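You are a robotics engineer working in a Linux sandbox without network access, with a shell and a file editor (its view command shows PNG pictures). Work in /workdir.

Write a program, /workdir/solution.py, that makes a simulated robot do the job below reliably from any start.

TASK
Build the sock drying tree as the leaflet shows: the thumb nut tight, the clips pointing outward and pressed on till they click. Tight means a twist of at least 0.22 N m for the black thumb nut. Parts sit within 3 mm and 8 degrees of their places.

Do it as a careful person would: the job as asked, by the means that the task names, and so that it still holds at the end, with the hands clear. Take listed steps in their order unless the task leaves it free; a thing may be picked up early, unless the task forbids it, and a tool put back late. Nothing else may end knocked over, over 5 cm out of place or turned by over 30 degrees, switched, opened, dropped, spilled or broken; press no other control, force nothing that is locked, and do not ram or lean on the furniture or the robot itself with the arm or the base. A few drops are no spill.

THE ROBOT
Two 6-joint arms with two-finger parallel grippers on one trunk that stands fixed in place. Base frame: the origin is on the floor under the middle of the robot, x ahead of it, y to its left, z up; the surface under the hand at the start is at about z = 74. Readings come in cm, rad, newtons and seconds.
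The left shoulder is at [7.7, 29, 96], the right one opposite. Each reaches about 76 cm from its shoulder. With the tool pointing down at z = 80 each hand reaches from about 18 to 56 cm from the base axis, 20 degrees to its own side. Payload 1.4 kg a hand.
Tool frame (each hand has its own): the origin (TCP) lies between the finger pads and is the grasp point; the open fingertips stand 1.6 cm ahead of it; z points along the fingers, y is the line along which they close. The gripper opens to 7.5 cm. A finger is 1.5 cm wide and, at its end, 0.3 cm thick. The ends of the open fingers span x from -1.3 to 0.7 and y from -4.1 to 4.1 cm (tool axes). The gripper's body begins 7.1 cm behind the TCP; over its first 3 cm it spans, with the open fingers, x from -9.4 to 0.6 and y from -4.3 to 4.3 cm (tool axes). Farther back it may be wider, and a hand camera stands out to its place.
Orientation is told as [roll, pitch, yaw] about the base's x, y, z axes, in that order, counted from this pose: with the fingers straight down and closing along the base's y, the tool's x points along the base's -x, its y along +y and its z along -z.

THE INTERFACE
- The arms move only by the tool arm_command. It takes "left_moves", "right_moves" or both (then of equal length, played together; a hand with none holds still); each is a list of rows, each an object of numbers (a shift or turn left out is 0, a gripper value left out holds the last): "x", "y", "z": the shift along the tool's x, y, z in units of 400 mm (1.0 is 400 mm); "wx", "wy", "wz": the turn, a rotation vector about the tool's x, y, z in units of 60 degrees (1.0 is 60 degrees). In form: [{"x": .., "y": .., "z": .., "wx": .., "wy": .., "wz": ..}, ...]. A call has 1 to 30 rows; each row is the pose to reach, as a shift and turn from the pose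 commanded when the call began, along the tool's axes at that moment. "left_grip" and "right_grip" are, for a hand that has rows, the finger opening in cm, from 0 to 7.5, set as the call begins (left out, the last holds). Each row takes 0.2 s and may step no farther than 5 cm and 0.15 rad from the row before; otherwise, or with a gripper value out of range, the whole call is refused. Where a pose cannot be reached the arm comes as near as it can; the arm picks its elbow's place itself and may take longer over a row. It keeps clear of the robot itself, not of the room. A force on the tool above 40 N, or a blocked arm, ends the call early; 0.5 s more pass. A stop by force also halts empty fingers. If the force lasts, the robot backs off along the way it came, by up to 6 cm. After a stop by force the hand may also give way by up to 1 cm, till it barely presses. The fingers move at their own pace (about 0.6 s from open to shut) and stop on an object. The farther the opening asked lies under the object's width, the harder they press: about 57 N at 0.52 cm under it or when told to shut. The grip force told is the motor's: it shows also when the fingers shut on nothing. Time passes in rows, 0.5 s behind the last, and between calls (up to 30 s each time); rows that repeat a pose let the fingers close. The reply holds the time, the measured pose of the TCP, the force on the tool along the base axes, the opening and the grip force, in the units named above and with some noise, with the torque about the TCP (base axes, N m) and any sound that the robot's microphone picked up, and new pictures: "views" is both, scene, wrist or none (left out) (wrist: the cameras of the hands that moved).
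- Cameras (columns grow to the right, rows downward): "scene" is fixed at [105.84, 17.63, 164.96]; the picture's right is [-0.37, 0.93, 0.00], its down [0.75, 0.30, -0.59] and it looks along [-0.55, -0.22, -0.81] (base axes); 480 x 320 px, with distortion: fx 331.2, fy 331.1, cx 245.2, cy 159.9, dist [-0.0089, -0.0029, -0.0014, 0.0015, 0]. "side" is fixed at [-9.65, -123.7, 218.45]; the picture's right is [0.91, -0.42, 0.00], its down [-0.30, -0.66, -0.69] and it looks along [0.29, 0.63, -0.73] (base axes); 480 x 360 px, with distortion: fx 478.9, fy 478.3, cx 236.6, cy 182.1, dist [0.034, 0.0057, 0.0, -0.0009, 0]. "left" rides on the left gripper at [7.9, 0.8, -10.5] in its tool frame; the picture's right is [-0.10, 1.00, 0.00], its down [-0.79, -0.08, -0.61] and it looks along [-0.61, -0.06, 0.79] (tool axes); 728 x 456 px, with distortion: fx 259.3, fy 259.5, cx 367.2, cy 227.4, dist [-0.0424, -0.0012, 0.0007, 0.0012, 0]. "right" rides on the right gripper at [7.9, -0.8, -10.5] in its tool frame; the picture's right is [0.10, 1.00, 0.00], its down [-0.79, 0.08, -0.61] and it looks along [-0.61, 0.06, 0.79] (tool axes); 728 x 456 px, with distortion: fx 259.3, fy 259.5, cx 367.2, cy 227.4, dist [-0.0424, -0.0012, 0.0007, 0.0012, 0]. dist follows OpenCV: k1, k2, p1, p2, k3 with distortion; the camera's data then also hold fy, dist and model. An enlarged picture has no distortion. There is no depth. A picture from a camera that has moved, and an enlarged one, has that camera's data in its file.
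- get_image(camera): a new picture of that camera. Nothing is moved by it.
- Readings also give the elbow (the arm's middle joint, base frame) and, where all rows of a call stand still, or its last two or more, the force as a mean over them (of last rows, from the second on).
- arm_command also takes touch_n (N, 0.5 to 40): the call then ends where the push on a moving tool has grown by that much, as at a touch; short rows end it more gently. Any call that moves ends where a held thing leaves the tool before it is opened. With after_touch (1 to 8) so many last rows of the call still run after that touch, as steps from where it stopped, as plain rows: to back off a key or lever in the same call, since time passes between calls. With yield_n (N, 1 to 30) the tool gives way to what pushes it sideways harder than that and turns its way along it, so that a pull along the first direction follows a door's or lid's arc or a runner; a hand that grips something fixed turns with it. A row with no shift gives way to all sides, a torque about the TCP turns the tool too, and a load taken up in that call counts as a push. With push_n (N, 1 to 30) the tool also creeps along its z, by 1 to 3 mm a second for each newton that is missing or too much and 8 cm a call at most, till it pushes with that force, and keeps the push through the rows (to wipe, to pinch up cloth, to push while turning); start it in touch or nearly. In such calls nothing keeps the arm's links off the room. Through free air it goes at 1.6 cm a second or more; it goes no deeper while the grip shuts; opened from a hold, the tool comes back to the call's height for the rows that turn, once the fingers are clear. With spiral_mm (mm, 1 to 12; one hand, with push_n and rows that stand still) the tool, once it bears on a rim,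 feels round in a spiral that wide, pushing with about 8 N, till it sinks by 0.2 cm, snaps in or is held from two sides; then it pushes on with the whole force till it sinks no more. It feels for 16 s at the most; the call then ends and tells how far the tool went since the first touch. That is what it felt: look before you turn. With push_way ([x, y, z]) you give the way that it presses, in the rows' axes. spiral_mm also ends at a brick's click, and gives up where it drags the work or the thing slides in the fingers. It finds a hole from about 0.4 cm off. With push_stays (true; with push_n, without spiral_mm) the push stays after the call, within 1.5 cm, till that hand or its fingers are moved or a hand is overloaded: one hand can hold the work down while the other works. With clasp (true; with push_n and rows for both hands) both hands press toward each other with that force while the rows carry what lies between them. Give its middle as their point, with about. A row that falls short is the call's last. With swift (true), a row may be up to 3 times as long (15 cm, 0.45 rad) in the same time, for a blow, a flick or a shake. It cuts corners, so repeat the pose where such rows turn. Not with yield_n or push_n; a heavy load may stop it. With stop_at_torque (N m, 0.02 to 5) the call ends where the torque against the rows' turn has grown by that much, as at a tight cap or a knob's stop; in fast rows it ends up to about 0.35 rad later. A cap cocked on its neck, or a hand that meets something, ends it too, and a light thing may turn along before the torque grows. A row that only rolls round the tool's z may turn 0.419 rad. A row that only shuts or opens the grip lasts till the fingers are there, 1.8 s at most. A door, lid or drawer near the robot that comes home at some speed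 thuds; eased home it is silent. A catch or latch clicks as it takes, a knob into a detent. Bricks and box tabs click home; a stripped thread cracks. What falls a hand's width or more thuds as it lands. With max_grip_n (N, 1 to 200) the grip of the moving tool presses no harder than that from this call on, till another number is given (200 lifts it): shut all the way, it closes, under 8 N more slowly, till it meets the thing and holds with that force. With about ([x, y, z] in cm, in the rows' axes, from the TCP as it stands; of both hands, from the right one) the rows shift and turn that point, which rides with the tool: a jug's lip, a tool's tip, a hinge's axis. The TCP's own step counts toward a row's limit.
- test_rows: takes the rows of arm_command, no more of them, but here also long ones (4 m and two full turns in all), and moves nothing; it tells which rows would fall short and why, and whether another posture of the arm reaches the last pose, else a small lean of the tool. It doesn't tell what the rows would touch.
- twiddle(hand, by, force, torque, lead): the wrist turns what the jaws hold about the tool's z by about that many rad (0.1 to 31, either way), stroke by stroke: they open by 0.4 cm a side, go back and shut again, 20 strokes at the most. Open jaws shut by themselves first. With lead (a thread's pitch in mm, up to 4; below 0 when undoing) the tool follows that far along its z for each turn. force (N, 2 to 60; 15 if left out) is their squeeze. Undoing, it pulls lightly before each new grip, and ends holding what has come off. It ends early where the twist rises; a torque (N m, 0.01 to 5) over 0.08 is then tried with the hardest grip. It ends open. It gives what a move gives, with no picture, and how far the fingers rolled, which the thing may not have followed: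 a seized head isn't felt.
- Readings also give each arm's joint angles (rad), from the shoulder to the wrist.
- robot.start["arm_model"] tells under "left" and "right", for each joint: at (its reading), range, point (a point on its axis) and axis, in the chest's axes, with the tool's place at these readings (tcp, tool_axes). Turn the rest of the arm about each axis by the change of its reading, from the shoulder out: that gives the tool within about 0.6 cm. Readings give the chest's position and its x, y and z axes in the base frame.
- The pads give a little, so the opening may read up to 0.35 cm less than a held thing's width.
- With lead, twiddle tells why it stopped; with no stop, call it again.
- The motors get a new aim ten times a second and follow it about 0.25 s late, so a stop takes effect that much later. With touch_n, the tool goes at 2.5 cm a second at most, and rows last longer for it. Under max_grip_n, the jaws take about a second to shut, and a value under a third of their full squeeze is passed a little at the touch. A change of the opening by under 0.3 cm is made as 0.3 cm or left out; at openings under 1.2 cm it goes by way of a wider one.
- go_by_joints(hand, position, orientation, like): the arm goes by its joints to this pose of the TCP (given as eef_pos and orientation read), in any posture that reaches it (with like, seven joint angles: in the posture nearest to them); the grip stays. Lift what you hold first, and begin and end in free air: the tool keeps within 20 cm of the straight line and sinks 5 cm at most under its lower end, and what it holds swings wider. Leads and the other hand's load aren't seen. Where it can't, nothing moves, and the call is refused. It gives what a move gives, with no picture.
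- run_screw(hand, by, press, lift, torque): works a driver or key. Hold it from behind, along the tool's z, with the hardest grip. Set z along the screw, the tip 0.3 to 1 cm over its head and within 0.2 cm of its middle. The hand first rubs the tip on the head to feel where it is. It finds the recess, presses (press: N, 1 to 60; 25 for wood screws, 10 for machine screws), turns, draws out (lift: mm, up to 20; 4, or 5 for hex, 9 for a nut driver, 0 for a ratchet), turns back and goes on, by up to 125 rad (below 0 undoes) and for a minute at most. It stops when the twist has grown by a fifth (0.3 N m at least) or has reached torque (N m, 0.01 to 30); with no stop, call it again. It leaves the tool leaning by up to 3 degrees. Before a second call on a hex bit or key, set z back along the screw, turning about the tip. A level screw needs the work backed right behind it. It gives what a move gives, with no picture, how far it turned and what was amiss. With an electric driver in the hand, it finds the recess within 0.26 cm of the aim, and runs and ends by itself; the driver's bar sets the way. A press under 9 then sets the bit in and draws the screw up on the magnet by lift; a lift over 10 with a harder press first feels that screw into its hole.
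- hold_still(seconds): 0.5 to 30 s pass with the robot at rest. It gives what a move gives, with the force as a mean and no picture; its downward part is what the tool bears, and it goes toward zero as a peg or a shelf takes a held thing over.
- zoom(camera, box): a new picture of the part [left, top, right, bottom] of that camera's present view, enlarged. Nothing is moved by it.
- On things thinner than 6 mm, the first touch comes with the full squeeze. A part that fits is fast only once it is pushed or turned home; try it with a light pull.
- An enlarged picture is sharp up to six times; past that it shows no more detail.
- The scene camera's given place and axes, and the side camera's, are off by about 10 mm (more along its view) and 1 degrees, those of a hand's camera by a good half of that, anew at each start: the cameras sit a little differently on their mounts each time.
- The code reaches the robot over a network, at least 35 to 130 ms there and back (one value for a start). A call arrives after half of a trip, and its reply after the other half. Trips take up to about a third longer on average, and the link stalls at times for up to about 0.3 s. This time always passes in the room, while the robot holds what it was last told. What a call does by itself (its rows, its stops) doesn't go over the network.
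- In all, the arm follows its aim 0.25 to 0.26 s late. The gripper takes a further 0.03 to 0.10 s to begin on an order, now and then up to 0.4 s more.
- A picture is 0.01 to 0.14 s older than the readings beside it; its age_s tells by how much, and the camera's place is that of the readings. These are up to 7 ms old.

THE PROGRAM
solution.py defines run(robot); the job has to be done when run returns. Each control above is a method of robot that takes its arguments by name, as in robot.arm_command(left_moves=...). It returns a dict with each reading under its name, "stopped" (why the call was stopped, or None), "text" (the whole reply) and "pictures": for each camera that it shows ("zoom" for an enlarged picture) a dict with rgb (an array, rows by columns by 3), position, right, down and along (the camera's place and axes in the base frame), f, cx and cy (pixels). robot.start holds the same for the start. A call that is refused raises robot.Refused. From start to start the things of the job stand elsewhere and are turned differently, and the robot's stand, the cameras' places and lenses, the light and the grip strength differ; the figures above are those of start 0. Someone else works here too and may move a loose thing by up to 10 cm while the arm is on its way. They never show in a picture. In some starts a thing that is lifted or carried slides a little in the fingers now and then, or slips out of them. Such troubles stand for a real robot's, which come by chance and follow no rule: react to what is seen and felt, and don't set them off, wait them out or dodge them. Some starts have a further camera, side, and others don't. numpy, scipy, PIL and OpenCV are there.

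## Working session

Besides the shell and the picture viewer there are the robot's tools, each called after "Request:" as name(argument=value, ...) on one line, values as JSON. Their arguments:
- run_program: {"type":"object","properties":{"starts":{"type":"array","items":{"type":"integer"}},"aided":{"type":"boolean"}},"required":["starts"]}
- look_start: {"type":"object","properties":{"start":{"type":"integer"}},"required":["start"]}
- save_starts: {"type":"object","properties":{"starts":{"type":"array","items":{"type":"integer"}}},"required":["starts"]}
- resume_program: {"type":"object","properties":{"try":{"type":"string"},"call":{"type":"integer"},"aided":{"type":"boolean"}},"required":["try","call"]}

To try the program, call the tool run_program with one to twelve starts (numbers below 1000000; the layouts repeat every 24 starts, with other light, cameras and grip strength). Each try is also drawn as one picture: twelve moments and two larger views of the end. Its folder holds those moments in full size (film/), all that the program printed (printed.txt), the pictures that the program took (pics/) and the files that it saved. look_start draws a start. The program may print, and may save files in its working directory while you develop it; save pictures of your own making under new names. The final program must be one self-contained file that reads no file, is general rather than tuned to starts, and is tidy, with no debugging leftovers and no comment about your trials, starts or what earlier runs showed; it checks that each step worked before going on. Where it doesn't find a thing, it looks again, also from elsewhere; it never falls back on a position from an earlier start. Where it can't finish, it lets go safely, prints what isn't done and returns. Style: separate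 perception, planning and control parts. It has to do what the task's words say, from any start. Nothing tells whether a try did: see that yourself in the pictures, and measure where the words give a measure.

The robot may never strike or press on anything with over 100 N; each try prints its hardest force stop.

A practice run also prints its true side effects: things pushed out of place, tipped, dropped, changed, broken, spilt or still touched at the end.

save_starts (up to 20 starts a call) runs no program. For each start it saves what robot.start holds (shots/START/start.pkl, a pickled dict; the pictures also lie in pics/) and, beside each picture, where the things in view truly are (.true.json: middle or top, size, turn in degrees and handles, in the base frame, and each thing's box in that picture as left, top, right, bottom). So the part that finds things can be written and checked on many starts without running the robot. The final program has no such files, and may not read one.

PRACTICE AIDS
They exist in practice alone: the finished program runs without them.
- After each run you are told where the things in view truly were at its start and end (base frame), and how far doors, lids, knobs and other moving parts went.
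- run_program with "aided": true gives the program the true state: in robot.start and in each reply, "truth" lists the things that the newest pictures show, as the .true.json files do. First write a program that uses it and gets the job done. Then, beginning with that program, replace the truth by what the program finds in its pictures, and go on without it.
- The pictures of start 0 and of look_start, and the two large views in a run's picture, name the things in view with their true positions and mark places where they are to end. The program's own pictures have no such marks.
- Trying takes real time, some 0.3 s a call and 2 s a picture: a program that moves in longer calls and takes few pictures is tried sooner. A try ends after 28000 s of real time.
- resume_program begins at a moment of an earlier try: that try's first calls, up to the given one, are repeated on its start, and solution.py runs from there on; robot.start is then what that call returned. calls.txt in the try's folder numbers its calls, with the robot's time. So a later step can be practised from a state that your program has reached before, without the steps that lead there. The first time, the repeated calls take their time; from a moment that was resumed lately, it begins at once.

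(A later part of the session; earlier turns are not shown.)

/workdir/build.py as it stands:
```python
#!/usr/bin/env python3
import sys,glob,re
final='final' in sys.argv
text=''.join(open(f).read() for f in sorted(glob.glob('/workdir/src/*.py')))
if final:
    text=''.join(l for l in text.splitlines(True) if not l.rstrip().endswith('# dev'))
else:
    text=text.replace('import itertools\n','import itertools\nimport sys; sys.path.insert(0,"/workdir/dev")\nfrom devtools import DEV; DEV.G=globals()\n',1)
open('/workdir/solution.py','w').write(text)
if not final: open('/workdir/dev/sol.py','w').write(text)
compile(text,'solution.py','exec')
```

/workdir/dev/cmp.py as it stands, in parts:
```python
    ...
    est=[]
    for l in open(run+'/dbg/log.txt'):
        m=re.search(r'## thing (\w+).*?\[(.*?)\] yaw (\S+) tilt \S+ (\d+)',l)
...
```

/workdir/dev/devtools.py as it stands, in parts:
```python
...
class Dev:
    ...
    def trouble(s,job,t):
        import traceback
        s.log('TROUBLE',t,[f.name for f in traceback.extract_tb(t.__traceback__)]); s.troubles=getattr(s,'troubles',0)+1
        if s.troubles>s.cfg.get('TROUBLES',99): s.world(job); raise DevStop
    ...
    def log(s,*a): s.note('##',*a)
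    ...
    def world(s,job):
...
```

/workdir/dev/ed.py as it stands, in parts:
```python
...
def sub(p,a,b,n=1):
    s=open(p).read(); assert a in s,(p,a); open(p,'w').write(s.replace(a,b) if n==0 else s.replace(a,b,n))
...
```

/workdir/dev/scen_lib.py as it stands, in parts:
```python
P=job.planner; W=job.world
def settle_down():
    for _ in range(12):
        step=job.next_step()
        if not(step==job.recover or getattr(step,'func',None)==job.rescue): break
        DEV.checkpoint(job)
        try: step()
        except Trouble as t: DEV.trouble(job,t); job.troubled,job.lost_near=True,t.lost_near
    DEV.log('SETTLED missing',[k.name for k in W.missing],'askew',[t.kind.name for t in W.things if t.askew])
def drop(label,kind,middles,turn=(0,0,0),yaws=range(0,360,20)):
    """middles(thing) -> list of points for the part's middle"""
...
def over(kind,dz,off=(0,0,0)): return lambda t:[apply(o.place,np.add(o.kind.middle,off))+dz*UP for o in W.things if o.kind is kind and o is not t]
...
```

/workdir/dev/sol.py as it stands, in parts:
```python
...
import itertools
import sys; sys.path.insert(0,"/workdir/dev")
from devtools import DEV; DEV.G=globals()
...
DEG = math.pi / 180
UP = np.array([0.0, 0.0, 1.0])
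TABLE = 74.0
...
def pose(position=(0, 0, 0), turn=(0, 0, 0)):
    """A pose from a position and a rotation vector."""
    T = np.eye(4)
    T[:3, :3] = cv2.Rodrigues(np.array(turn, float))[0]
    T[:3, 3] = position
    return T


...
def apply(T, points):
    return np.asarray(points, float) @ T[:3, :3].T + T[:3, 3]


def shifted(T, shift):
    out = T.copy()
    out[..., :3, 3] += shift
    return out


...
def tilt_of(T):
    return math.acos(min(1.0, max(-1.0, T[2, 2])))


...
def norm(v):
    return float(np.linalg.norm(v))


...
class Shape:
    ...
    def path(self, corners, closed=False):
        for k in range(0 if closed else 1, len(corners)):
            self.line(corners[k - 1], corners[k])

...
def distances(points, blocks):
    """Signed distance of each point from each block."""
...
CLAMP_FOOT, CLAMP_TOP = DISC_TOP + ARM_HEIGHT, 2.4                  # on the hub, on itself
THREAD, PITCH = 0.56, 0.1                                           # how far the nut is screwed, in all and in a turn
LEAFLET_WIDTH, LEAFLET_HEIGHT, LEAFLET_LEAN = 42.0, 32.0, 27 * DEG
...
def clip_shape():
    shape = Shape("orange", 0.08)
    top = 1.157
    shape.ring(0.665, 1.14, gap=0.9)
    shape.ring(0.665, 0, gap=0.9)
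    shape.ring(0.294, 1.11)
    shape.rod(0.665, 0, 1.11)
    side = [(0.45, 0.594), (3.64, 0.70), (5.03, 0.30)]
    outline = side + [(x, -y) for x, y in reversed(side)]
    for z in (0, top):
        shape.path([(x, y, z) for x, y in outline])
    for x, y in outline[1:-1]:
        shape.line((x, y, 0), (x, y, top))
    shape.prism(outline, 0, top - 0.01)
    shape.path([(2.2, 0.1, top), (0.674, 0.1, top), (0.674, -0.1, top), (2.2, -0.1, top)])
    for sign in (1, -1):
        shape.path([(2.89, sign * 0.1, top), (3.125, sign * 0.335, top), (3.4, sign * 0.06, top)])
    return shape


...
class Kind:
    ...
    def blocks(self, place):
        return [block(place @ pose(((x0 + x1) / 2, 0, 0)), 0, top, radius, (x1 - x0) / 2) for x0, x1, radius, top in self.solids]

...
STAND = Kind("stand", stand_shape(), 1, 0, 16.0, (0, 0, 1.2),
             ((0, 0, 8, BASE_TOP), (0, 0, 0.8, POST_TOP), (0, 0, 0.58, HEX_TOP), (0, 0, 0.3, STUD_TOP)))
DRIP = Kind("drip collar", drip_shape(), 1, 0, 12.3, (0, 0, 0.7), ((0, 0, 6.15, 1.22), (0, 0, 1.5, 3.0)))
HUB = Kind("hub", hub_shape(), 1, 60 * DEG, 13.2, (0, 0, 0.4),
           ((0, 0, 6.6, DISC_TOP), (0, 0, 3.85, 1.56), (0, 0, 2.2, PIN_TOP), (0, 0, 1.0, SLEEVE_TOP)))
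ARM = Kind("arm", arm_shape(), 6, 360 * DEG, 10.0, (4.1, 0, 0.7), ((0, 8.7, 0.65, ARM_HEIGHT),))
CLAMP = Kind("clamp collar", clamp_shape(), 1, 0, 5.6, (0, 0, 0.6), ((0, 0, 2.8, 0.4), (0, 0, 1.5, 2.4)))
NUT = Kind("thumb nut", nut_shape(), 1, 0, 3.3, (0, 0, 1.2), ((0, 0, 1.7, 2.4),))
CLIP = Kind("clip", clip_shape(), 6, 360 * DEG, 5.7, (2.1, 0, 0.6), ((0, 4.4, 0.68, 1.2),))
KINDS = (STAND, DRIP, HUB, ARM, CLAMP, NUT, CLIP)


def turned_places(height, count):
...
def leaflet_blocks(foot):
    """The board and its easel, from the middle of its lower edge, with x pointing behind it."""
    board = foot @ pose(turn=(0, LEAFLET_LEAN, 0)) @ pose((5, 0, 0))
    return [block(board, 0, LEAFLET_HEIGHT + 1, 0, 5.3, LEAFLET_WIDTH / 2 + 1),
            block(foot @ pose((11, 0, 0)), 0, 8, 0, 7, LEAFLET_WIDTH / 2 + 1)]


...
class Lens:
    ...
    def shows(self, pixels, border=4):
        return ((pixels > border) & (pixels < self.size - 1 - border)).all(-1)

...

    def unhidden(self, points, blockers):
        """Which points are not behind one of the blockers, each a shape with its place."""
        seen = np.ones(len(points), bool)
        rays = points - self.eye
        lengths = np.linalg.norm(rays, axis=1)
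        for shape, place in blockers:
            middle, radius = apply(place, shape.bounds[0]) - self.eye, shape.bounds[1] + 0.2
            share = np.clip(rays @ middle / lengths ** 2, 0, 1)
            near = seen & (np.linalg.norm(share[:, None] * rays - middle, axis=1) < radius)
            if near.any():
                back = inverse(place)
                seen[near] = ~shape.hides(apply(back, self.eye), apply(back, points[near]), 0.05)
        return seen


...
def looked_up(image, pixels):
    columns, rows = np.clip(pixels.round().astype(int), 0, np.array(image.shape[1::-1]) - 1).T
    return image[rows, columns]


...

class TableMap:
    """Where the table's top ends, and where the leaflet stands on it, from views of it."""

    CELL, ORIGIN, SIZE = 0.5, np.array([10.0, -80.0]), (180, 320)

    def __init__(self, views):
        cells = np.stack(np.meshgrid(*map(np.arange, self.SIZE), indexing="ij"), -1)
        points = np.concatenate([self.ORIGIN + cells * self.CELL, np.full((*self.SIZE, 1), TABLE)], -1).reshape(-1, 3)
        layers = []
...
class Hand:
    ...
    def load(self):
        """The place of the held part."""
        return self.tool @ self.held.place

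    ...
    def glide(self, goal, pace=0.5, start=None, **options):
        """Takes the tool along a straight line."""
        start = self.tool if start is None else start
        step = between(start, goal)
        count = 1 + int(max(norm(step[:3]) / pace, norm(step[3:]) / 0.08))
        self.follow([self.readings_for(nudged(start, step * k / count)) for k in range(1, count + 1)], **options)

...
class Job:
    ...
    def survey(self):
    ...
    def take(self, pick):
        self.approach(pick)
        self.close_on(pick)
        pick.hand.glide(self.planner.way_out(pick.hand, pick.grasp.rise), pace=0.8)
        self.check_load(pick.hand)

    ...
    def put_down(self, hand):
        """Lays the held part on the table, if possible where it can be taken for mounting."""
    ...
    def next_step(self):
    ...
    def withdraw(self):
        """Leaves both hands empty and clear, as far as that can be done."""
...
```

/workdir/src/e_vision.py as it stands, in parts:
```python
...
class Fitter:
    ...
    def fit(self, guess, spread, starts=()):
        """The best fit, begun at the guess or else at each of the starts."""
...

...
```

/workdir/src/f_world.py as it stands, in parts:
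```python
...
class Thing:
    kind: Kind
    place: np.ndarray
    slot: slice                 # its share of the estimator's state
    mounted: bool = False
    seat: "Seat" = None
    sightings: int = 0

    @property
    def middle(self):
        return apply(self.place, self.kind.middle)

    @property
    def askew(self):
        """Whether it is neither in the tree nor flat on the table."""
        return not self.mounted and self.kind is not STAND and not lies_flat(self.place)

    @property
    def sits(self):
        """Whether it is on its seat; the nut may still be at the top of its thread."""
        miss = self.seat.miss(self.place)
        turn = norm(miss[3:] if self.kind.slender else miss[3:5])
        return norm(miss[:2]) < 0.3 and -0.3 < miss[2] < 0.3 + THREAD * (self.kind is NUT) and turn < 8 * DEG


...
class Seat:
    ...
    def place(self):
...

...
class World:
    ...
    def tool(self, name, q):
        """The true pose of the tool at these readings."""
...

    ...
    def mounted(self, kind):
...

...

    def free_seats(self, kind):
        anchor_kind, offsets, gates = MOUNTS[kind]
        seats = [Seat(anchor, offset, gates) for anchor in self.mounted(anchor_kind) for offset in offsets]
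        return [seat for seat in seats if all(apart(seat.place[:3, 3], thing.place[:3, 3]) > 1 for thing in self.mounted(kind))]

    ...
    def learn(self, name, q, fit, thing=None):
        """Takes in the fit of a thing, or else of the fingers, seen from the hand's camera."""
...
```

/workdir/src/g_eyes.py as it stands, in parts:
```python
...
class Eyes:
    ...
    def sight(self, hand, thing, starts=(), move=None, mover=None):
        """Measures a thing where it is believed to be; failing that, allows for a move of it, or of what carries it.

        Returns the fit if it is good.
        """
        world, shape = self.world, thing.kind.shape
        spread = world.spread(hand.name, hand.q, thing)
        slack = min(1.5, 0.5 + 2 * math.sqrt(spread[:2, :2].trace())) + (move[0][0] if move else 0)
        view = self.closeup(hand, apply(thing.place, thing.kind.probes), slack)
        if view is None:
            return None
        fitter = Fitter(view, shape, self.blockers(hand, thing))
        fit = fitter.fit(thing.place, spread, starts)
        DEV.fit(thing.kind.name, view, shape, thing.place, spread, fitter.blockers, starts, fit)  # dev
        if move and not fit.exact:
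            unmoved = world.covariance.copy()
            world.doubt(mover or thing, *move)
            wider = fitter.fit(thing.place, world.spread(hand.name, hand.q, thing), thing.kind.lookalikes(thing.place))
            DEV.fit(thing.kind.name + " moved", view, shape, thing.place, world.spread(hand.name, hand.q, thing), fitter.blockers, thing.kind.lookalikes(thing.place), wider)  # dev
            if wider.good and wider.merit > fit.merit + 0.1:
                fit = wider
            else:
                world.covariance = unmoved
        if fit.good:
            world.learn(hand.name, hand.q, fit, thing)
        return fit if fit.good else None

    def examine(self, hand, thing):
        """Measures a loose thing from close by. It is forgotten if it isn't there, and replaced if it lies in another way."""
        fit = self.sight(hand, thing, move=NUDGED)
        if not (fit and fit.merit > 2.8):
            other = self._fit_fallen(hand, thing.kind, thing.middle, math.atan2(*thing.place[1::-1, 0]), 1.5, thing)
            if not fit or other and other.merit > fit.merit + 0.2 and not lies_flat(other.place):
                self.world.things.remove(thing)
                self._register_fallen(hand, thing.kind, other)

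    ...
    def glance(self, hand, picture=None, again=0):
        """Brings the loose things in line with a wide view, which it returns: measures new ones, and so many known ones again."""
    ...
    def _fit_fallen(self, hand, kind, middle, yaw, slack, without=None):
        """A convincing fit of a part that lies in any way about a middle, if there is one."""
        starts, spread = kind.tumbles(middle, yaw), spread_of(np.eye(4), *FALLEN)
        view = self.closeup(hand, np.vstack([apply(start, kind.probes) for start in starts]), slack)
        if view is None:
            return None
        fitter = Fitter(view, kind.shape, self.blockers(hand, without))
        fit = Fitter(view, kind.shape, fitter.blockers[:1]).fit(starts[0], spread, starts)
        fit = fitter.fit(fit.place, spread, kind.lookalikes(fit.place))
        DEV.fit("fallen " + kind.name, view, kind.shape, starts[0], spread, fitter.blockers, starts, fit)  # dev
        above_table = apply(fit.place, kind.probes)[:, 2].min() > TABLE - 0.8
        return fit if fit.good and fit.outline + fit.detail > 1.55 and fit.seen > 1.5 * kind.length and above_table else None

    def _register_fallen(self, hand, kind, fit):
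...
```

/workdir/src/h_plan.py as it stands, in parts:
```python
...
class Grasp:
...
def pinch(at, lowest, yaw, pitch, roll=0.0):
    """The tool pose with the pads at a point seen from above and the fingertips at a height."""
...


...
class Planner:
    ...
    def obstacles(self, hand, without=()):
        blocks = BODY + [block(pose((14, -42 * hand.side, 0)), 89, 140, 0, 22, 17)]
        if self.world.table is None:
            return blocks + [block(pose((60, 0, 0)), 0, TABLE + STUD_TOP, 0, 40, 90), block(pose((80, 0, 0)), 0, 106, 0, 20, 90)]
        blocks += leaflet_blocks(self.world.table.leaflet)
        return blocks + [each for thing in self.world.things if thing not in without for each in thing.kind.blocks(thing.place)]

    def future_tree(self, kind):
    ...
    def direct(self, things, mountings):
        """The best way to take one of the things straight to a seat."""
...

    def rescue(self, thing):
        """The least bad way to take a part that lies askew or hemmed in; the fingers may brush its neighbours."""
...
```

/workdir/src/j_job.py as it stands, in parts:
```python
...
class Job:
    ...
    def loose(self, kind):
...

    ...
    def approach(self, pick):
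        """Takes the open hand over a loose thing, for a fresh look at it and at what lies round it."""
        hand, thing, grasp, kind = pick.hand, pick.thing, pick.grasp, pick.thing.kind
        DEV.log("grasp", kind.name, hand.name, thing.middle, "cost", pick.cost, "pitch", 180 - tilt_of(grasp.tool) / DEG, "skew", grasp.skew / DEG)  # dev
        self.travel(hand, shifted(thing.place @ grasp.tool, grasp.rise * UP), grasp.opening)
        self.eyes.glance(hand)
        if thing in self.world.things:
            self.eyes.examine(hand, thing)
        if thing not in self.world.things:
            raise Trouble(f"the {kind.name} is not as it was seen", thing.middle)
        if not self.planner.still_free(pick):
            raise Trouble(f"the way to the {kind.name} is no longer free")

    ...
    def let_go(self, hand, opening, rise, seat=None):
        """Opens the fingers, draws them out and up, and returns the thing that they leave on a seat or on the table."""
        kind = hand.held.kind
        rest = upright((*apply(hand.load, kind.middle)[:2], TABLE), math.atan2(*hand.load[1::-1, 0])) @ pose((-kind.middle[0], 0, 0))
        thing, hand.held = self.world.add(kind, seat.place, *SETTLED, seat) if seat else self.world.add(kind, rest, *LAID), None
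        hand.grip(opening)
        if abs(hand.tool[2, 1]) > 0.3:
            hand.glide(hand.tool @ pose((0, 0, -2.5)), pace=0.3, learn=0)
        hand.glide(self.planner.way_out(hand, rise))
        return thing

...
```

View /workdir/v.png

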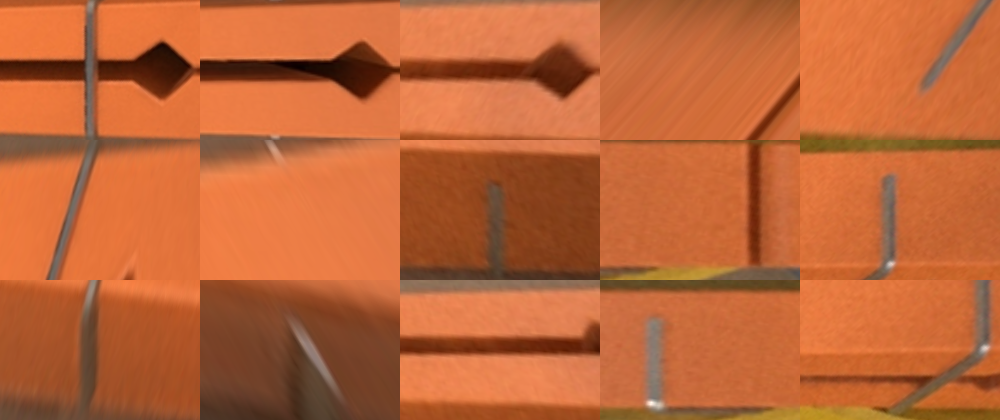

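```bash
cd /workdir && python3 - <<'E'
import sys; sys.path.insert(0,'dev')
from ed import *
sub('src/c_parts.py','''THREAD, PITCH =''','''CLIP_TOP, WIRE_AT = 1.157, 2.4                                      # on a clip
THREAD, PITCH =''')
sub('src/c_parts.py','''    top = 1.157
''','''    top = CLIP_TOP
''')
sub('src/c_parts.py','''KINDS = (STAND, DRIP, HUB, ARM, CLAMP, NUT, CLIP)
''','''KINDS = (STAND, DRIP, HUB, ARM, CLAMP, NUT, CLIP)
CLIP_ON_ITS_BACK = pose(CLIP_TOP * UP, (math.pi, 0, 0))
''')
sub('src/e_vision.py','''class TableMap:''','''def wire_is_under(view, place, blockers):
    """Whether a clip lies the other way up than its place says. Only its spring, over the top and the upper sides, tells."""
    spots = [((WIRE_AT, y, CLIP_TOP), UP) for y in (-0.45, -0.3, 0.3, 0.45)]
    spots += [((WIRE_AT, 0.67 * sign, z), (0, sign, 0)) for sign in (1, -1) for z in (0.98, 1.05)]
    votes = []
    for (spot, normal), (frame, under) in itertools.product(spots, ((place, False), (place @ CLIP_ON_ITS_BACK, True))):
        points = apply(frame, spot + np.linspace(-0.35, 0.35, 29)[:, None] * (1, 0, 0))
        pixels, sight = view.pixels(points), view.eye - points[0]
        plain = (frame[:3, :3] @ normal) @ sight > 0.45 * norm(sight) and norm(pixels[0] - pixels[-1]) > 20
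        if plain and view.shows(pixels).all() and view.unhidden(points, blockers).all():
            saturation = looked_up(view.hsv[..., 1], pixels)
            votes.append((saturation.min() < 0.78 * np.median(saturation)) == under)
    return len(votes) >= 4 and np.mean(votes) > 0.8


class TableMap:''')
E
./build.py; cat > /tmp/t3.py <<'E'
import sys,re; sys.path.insert(0,'/workdir/dev')
from refit import *
import sol,inspect
src=inspect.getsource(wire_is_under).replace("votes.append(","R.append((under,normal is UP,saturation.min()/np.median(saturation))); votes.append(").replace("    return len(votes)","    N.append(len(votes))\n    return len(votes)")
R=[];N=[]; exec(src)
for run in sorted(glob.glob('/workdir/runs/028_*')+glob.glob('/workdir/runs/027_*')+glob.glob('/workdir/runs/029_*')):
    out=[]; R.clear(); N.clear()
    for l in open(run+'/dbg/log.txt'):
        m=re.match(r'\s*\d+ fit (\d+) (new |fallen |)clip OK seen (\S+) out (\S+) det (\S+)',l)
        if m and min(float(m[4]),float(m[5]))>.8:
            try: d=load(run,int(m[1]))
            except Exception: continue
            if wire_is_under(d['view'],d['place'],d['blockers']): out.append(int(m[1]))
    r=np.array(R)
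    if len(r): print(run[-12:],len(N),'judged',(np.array(N)>=4).sum(),'flips',out,'wire',np.percentile(r[r[:,0]==0,2],[50,90,99]).round(2),'none',np.percentile(r[r[:,0]==1,2],[1,10,50]).round(2))
E
python3 /tmp/t3.py
```

```text
/028_start13 30 judged 28 flips [] wire [0.32 0.6  0.7 ] none [0.81 0.84 0.94]
/028_start14 31 judged 26 flips [] wire [0.24 0.52 0.73] none [0.95 0.96 0.97]
/028_start15 34 judged 29 flips [] wire [0.33 0.6  0.71] none [0.85 0.88 0.94]
/028_start16 24 judged 21 flips [] wire [0.28 0.53 0.72] none [0.89 0.9  0.96]
/028_start17 29 judged 25 flips [] wire [0.32 0.55 0.76] none [0.87 0.9  0.95]
/028_start18 23 judged 21 flips [] wire [0.28 0.55 0.65] none [0.9  0.91 0.97]
/028_start19 26 judged 22 flips [] wire [0.31 0.55 0.79] none [0.72 0.81 0.95]
/028_start21 37 judged 34 flips [] wire [0.36 0.56 0.64] none [0.81 0.82 0.95]
/028_start22 19 judged 16 flips [] wire [0.34 0.57 0.65] none [0.82 0.86 0.93]
/028_start23 15 judged 14 flips [] wire [0.36 0.58 0.65] none [0.77 0.84 0.92]
s/028_start4 32 judged 30 flips [] wire [0.41 0.6  0.73] none [0.82 0.83 0.93]
s/028_start8 34 judged 32 flips [] wire [0.4  0.63 0.78] none [0.76 0.82 0.92]
/029_start13 12 judged 12 flips [544, 728, 729, 732, 733, 734, 736, 742] wire [0.97 0.99 0.99] none [0.21 0.22 0.26]
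```

```bash
cd /workdir && python3 - <<'E'
import sys; sys.path.insert(0,'dev')
from ed import *
sub('src/e_vision.py','saturation.min() < 0.78 *','saturation.min() < 0.75 *')
sub('src/e_vision.py','''    @property
    def merit(self):
        return self.outline + self.detail + self.colour
''','''    @property
    def match(self):
        return (self.outline + self.detail) / 2

    @property
    def merit(self):
        return self.outline + self.detail + self.colour
''')
sub('src/g_eyes.py','''        if fit.good:
            world.learn(hand.name, hand.q, fit, thing)
        return fit if fit.good else None
''','''        if not fit.good:
            return None
        world.learn(hand.name, hand.q, fit, thing)
        if thing in world.loose(CLIP) and fit.exact and wire_is_under(view, fit.place, fitter.blockers):
            DEV.log("wire is under")  # dev
            thing.place = thing.place @ CLIP_ON_ITS_BACK
        return fit
''')
sub('src/g_eyes.py','if not (fit and fit.merit > 2.8):','if not fit or fit.match < 0.9:')
sub('src/g_eyes.py','other.merit > fit.merit + 0.2 and','other.match > fit.match + 0.1 and')
sub('src/g_eyes.py','''        above_table = apply(fit.place, kind.probes)[:, 2].min() > TABLE - 0.8
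        return fit if fit.good and fit.outline + fit.detail > 1.55 and fit.seen > 1.5 * kind.length and above_table else None
''','''        points = apply(fit.place, kind.probes)
        others = [each for thing in self.world.things if thing is not without for each in thing.kind.blocks(thing.place)]
        height = points[:, 2].min() - TABLE
        borne = -0.8 < height < 1.2 or height > 0 and others and distances(points, others).min() < 1.2
        return fit if fit.good and fit.match > 0.78 and fit.seen > 1.5 * kind.length and borne else None
''')
sub('src/j_job.py','''        self.eyes.glance(hand)
        if thing in self.world.things:
            self.eyes.examine(hand, thing)
        if thing not in self.world.things:
''','''        top = thing.place[:3, 2].copy()
        self.eyes.glance(hand)
        if thing in self.world.things:
            self.eyes.examine(hand, thing)
        if thing not in self.world.things or thing.place[:3, 2] @ top < 0:
''')
sub('src/j_job.py','''            hand.glide(hand.tool @ pose((0, 0, -2.5)), pace=0.3, learn=0)''','''            hand.glide(shifted(hand.tool, -3 * hand.tool[:3, 2] * (1, 1, 0)), force=-0.5 * UP)''')
E
sed -n 110,180p src/f_world.py; grep -n "kind.blocks" src/*.py; grep -E "checkpoint|grasp|stroke" runs/028_start13/dbg/log.txt | tail -30 | cut -c1-100
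```

```text
        first = next(k for k in range(2 * self.PER_ARM, len(self.covariance), 6) if k not in taken)
        thing = Thing(kind, place, slice(first, first + 6), seat is not None, seat)
        self.covariance[thing.slot] = self.covariance[:, thing.slot] = 0
        self.things.append(thing)
        if seat:
            self._tie(thing)
        self.doubt(thing, shifts, turns)
        return thing

    def _tie(self, thing):
        """Makes a mounted part share the errors of what it is on."""
        anchor = thing.seat.anchor
        carry = lever(thing.place[:3, 3] - anchor.place[:3, 3])
        self.covariance[thing.slot] = carry @ self.covariance[anchor.slot]
        self.covariance[:, thing.slot] = self.covariance[:, anchor.slot] @ carry.T

    def reseat(self, thing):
        """Forgets all but the turn of a mounted part, and of those on it: each is on its seat, within its play."""
        for each in [thing] + self.riders(thing):
            miss = each.seat.miss(each.place)
            each.place = each.seat.place @ upright(miss[2] * (each.kind is NUT) * UP, miss[5])
            self._tie(each)
            self.covariance[each.slot, each.slot] += self._variance(each, *self.PLAY.get(each.kind, self.OTHER_PLAY))

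    def _variance(self, thing, shifts, turns):
        turn_shows = thing.askew or any(each.kind.period for each in [thing] + self.riders(thing))
        return np.diag(np.r_[shifts, turns[:2], turns[2] * turn_shows] ** 2)

    def doubt(self, thing, shifts, turns):
        """Allows for a move of a thing with all that is on it, by so much along and about the base's axes."""
        carry = np.zeros((len(self.covariance), 6))
        for each in [thing] + self.riders(thing):
            carry[each.slot] = lever(each.place[:3, 3] - thing.place[:3, 3])
        self.covariance += carry @ self._variance(thing, shifts, turns) @ carry.T

    def _sensitivity(self, name, q, thing):
        """How each state shifts and turns the thing, or else the fingers, in the eyes of a camera."""
        rows, tool = np.zeros((6, len(self.covariance))), self.tool(name, q)
        point = (thing.place if thing else tool)[:3, 3]
        rows[:, self._share(name, self.MOUNT)] = -lever(point - (tool @ self.mounts[name])[:3, 3]) @ np.kron(np.eye(2), tool[:3, :3])
        if thing:
            joints = jacobian(q + self.joint_errors(name, q), SIDES[name], point)
            rows[:, self._share(name, self.OFFSET)] = rows[:, self._share(name, self.WOBBLE)] = -joints
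            rows[:, self._share(name, self.SAG)] = -joints * weight_torques(q, SIDES[name])
            rows[:, thing.slot] = np.eye(6)
        return rows

    def spread(self, name, q, thing=None):
        rows = self._sensitivity(name, q, thing)
        return rows @ self.covariance @ rows.T

    def learn(self, name, q, fit, thing=None):
        """Takes in the fit of a thing, or else of the fingers, seen from the hand's camera."""
        rows = self._sensitivity(name, q, thing)
        miss = between(thing.place if thing else self.tool(name, q), fit.place)
        cross = self.covariance @ rows.T
        gain = cross @ np.linalg.inv(np.eye(6) + fit.information @ rows @ cross)
        change = gain @ (fit.information @ miss + fit.pull)
        self.covariance -= gain @ fit.information @ cross.T
        self.covariance = (self.covariance + self.covariance.T) / 2
        for arm in SIDES:
            self.errors[arm] += change[self._share(arm, 0).start:self._share(arm, self.MOUNT).start]
            self.mounts[arm] = nudged(self.mounts[arm], change[self._share(arm, self.MOUNT)])
        for each in self.things:
            each.place = nudged(each.place, change[each.slot])
        if thing:
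            thing.sightings += 1


src/g_eyes.py:190:        others = [each for thing in self.world.things if thing is not without for each in thing.kind.blocks(thing.place)]
src/h_plan.py:110:        return blocks + [each for thing in self.world.things if thing not in without for each in thing.kind.blocks(thing.place)]
 359 ## checkpoint 359 sim 630 real 663
 359 ## grasp arm left [56.16 33.93 74.7 ] cost 2.348 pitch 10.0 skew 0.0
 387 ## checkpoint 387 sim 678 real 732
 387 ## grasp arm left [56.68 15.16 74.7 ] cost 3.068 pitch 15.0 skew 0.0
 414 ## checkpoint 414 sim 731 real 807
 414 ## grasp arm left [72.34 32.1  74.7 ] cost 8.407 pitch 45.0 skew 0.0
 433 ## checkpoint 433 sim 774 real 844
 433 ## grasp arm left [56.99 33.08 74.7 ] cost 2.587 pitch 15.0 skew 0.0
 466 ## checkpoint 466 sim 863 real 957
 466 ## grasp clamp collar left [46.21 12.04 74.6 ] cost 0.92 pitch 15.0 skew 0.0
 501 ## checkpoint 501 sim 928 real 1071
 501 ## grasp thumb nut right [ 73.21 -27.09  75.17] cost 9.386 pitch 45.0 skew 0.0
 520 ## checkpoint 520 sim 969 real 1102
 520 ## grasp thumb nut right [ 56.39 -33.19  75.2 ] cost 4.088 pitch 0.0 skew 0.0
 553 ## checkpoint 553 sim 1051 real 1221
 553 ## stroke right 3.84
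 780 ## checkpoint 780 sim 1398 real 2331
 780 ## grasp clip right [ 39.29 -32.93  74.6 ] cost 1.042 pitch 5.0 skew 0.0
 817 ## checkpoint 817 sim 1464 real 2446
 817 ## grasp clip left [50.84 24.2  74.6 ] cost 1.189 pitch 0.0 skew 0.0
 854 ## checkpoint 854 sim 1521 real 2539
 854 ## grasp clip right [ 49.16 -41.32  74.61] cost 1.556 pitch 10.0 skew 0.0
 889 ## checkpoint 889 sim 1585 real 2641
 889 ## grasp clip right [ 50.78 -26.7   74.61] cost 1.768 pitch 5.0 skew 0.0
 927 ## checkpoint 927 sim 1660 real 2771
 927 ## grasp clip right [ 53.75 -18.36  74.61] cost 2.101 pitch 20.0 skew 0.0
 967 ## checkpoint 967 sim 1748 real 2917
 967 ## grasp clip right [ 62.37 -13.58  74.6 ] cost 3.956 pitch 25.0 skew 0.0
 987 ## checkpoint 987 sim 1796 real 2958
 987 ## grasp clip right [ 54.01 -26.85  74.6 ] cost 2.329 pitch 0.0 skew 0.0
```

```bash
cd /workdir && python3 - <<'E'
import sys; sys.path.insert(0,'dev')
from ed import *
sub('src/f_world.py','''    def free_seats(self, kind):''','''    def blocks(self, without=()):
        return [each for thing in self.things if thing not in without for each in thing.kind.blocks(thing.place)]

    def free_seats(self, kind):''')
sub('src/h_plan.py','''        blocks += leaflet_blocks(self.world.table.leaflet)
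        return blocks + [each for thing in self.world.things if thing not in without for each in thing.kind.blocks(thing.place)]
''','''        return blocks + leaflet_blocks(self.world.table.leaflet) + self.world.blocks(without)
''')
sub('src/g_eyes.py','''        points = apply(fit.place, kind.probes)
        others = [each for thing in self.world.things if thing is not without for each in thing.kind.blocks(thing.place)]
''','''        points, others = apply(fit.place, kind.probes), self.world.blocks([without])
''')
E
cat >> dev/scen_lib.py <<'E'
def topple(label,kind,sign,twice=False):
    DEV.log('SCENARIO',label)
    m=np.array([kind.middle[0],0,kind.height/2]); roll=lambda a:pose(m,(a*DEG,0,0))@pose(-m)
    real=Grasp.__dict__['for_laying']
    try:
        for goal in (90,180)[:1+twice]:
            Grasp.for_laying=classmethod(lambda cls,held:real.__func__(cls,replace(held,place=held.place@roll(sign*goal))))
            if goal==90:
                g=Grasp(pinch((m[0],0),m[2],0,0),1.2,3.0,0)
                pick=P.direct(W.loose(kind),{h:{g:0} for h in job.hands})
                if not pick: DEV.log('SKIPPED'); return
                job.take(pick); job.put_down(pick.hand)
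            else:
                for t in [t for t in W.things if t.askew][:1]: job.rescue(t)
            DEV.log('TOPPLED',[round(tilt_of(t.place)/DEG) for t in W.things if t.askew])
    except Trouble as t: DEV.trouble(job,t); job.troubled,job.lost_near=True,t.lost_near
    finally: Grasp.for_laying=real
    settle_down()
E
cat > dev/scen2.py <<'E'
exec(open('/workdir/dev/scen_lib.py').read())
def build():
    job.survey()
    while not W.mounted(STAND):
        try: job.next_step()()
        except Trouble as t: DEV.trouble(job,t); job.troubled,job.lost_near=True,t.lost_near
    topple('arm +',ARM,1); topple('clip +',CLIP,1); topple('arm - twice',ARM,-1,True); topple('clip - twice',CLIP,-1,True)
    drop('hub on arm',HUB,over(ARM,5,(0,4,0)))
    drop('clip in dish',CLIP,over(DRIP,6,(3.5,0,0)))
    drop('arm on hub',ARM,over(HUB,6.5,(4,0,0)))
    drop('drip on clip',DRIP,over(CLIP,5,(0,3,0)))
    drop('clip on stand',CLIP,over(STAND,5,(6,0,0)))
    job.withdraw(); DEV.world(job)
job.build=build
E
cat > dev/cfg.py <<'E'
RESUME='/workdir/dev/resume.pkl'
STOP=None
TROUBLES=25
EXTRA='/workdir/dev/scen2.py'
E
./build.py; cat dev/fake.py | head -80
```

```text
#!/usr/bin/env python3
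# ideal robot, for the planner only. usage: fake.py layout|checkpoint.pkl ...
import sys,json,pickle,glob,time,io; sys.path.insert(0,'/workdir/dev')
from sol import *
import sol
NAMES={'drying tree stand':STAND,'drip collar':DRIP,'yellow hub':HUB,'green arm':ARM,'blue clamp collar':CLAMP,'orange sock clip':CLIP}
def layout(job,s,rng):
    T={}
    for f in glob.glob(f'/workdir/shots/{s}/pics/*.true.json'):
        for t in json.load(open(f))['things']: T[tuple(t['centre'])]=t
    w=job.world
    for c,t in T.items():
        k=NAMES[t['name']]; w.add(k,upright((*c[:2],TABLE),t['yaw']*DEG)@pose((-{ARM:4.3,CLIP:2.2}.get(k,0),0,0)),(0,0,0),(0,0,0))
    tm=TableMap.__new__(TableMap); tm.leaflet=None; top=np.zeros(tm.SIZE,np.uint8); top[10:-1,14:276]=1
    w.table=tm
    pts=np.vstack([apply(t.place,t.kind.probes) for t in w.things]); st=w.loose(STAND)[0].middle
    tm.edges=np.array([[1,0,-min(28,pts[:,0].min()-1.5)],[0,1,max(66,2-pts[:,1].min())],[0,-1,max(46,pts[:,1].max()+2)]])
    y=st[1]+rng.uniform(-8,8); yaw=rng.uniform(-25,25)*DEG
    for x in np.arange(60,85):
        tm.leaflet=upright((x,y,TABLE),yaw)
        if distances(pts,leaflet_blocks(tm.leaflet)).min()>3: break
    while True:
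        p=np.array([rng.uniform(25,62),rng.uniform(-50,5),TABLE])
        if distances(p[None]+.5*UP,job.planner.obstacles(job.hands[0])).min()>5: break
    w.add(NUT,upright(p),(0,0,0),(0,0,0))
def fake(arg,verbose):
    rng=np.random.default_rng(abs(hash(arg))%1000 if not arg.isdigit() else int(arg))
    class R:
        start=pickle.load(open(f'/workdir/shots/{int(arg)%24 if arg.isdigit() else 0}/start.pkl','rb')); Refused=KeyError
    job=Job(R); DEV.cfg={}; DEV.checkpoint=lambda j:None; DEV.world=lambda j:None; DEV.troubles=0; ev=[]
    DEV.note=lambda *a: (ev.append(a), print(*a) if verbose and a[1] not in('offset','gripped','confirm','turn','slide','press','nut') else 0) if a[0]=='##' else None
    if arg.isdigit(): layout(job,int(arg)%24,rng)
    else: DEV.restore(job,pickle.load(open(arg,'rb')))
    def follow(s,postures,opening=None,**k):
        P=np.array(postures)
        if ((P<JOINT_LOW-.02)|(P>JOINT_HIGH+.02)).any(): DEV.log('LIMIT',P[-1])
        s.q=postures[-1]; s.heard='snap'; s.torque=np.array([0,0,.6])
        if opening is not None: s.opening=s.width=opening
    def grip(s,o): s.opening=o; s.width=o or s.next_width
    Hand.follow=follow; Hand.grip=grip; Hand.reset_aim=lambda s:None
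    for h in job.hands: h.q=h.readings_for(job.station(h,*job.PARKED))
    g=job.close_on
    def grasp(pick): pick.hand.next_width=pick.grasp.width; g(pick)
    job.close_on=grasp
    t0=job.tighten
    def tighten():
        for h in job.hands: h.next_width=3.3
        t0()
    job.tighten=tighten
    for n in 'sight sight_held sight_fingers glance examine search'.split(): setattr(job.eyes,n,lambda *a,**k:True)
    job.eyes.hex_scores=lambda *a,y=rng.integers(60): (np.arange(60)==y)*1.
    exec(open('/workdir/dev/fake_extra.py').read(),globals(),locals())
    job.MOST_TROUBLES=4; t=time.process_time(); out=io.StringIO()
    import contextlib
    try:
        with contextlib.redirect_stdout(sys.stdout if verbose else out): job.build()
    except Trouble as e: ev.append(('##','TROUBLE','fatal '+str(e)))
    print(arg,'mounted',sum(t.mounted for t in job.world.things),'picks',sum(e[1]=='grasp' for e in ev),'staged',[e[2][:4] for e in ev if e[1]=='put down'],'maxcost %.1f'%max([e[6] for e in ev if e[1]=='grasp']+[0]),'cpu %.0f'%(time.process_time()-t),sorted({str(e[1:]) for e in ev if e[1] in('TROUBLE','LIMIT')})[:3],flush=True)
if __name__=='__main__':
    for a in sys.argv[1:]:
        if a!='-v': fake(a,'-v' in sys.argv)
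```

```bash
cd /workdir && seq 0 23 | xargs -P2 -n12 python3 dev/fake.py 2>&1 | sort -n | cut -c1-200
```

```text
0 mounted 17 picks 24 staged ['arm', 'arm', 'clip', 'arm', 'arm', 'clip', 'clip'] maxcost 7.7 cpu 17 []
1 mounted 17 picks 23 staged ['clip', 'thum', 'arm', 'arm', 'arm', 'clip'] maxcost 13.7 cpu 17 []
2 mounted 17 picks 21 staged ['arm', 'arm', 'clip', 'clip'] maxcost 3.1 cpu 17 []
3 mounted 17 picks 22 staged ['clip', 'clip', 'arm', 'clip', 'clip'] maxcost 11.7 cpu 20 []
4 mounted 17 picks 25 staged ['clip', 'clip', 'arm', 'clip', 'arm', 'arm', 'thum', 'clip'] maxcost 6.4 cpu 21 []
5 mounted 17 picks 25 staged ['hub', 'arm', 'arm', 'drip', 'arm', 'arm', 'clip', 'clip'] maxcost 11.1 cpu 20 []
6 mounted 17 picks 22 staged ['clip', 'clip', 'clip', 'clip', 'arm'] maxcost 6.5 cpu 19 []
7 mounted 17 picks 25 staged ['arm', 'clip', 'thum', 'clip', 'clip', 'arm', 'arm', 'clip'] maxcost 8.9 cpu 21 []
8 mounted 17 picks 22 staged ['arm', 'arm', 'clip', 'arm', 'clip'] maxcost 6.1 cpu 16 []
9 mounted 17 picks 23 staged ['arm', 'arm', 'arm', 'arm', 'clip', 'clip'] maxcost 4.6 cpu 20 []
10 mounted 17 picks 23 staged ['clam', 'arm', 'arm', 'arm', 'arm', 'clip'] maxcost 9.2 cpu 21 []
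11 mounted 17 picks 22 staged ['clip', 'arm', 'clip', 'arm', 'clip'] maxcost 10.2 cpu 19 []
12 mounted 17 picks 23 staged ['arm', 'arm', 'clip', 'clip', 'arm', 'arm'] maxcost 6.8 cpu 25 []
13 mounted 17 picks 24 staged ['clip', 'clip', 'arm', 'drip', 'arm', 'arm', 'clip'] maxcost 8.9 cpu 18 []
14 mounted 17 picks 26 staged ['clip', 'arm', 'clip', 'arm', 'drip', 'arm', 'arm', 'clip', 'clip'] maxcost 8.6 cpu 20 []
15 mounted 17 picks 24 staged ['clip', 'arm', 'clip', 'arm', 'clam', 'clip', 'clip'] maxcost 12.1 cpu 18 []
16 mounted 17 picks 23 staged ['clip', 'arm', 'clip', 'thum', 'clam', 'clip'] maxcost 11.9 cpu 19 []
17 mounted 17 picks 22 staged ['arm', 'arm', 'arm', 'clip', 'clip'] maxcost 4.5 cpu 20 []
18 mounted 17 picks 23 staged ['arm', 'arm', 'arm', 'arm', 'thum', 'clip'] maxcost 7.9 cpu 20 []
19 mounted 17 picks 26 staged ['arm', 'arm', 'arm', 'arm', 'drip', 'arm', 'clam', 'clip', 'clip'] maxcost 9.1 cpu 23 []
20 mounted 17 picks 21 staged ['clip', 'arm', 'arm', 'clip'] maxcost 13.6 cpu 13 []
21 mounted 17 picks 23 staged ['clip', 'clip', 'clip', 'clip', 'clip', 'clam'] maxcost 7.6 cpu 23 []
22 mounted 17 picks 26 staged ['arm', 'clip', 'clip', 'clip', 'arm', 'arm', 'arm', 'thum', 'clip'] maxcost 15.2 cpu 21 []
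23 mounted 17 picks 24 staged ['arm', 'clip', 'arm', 'clip', 'arm', 'clip', 'clip'] maxcost 9.1 cpu 20 []
```

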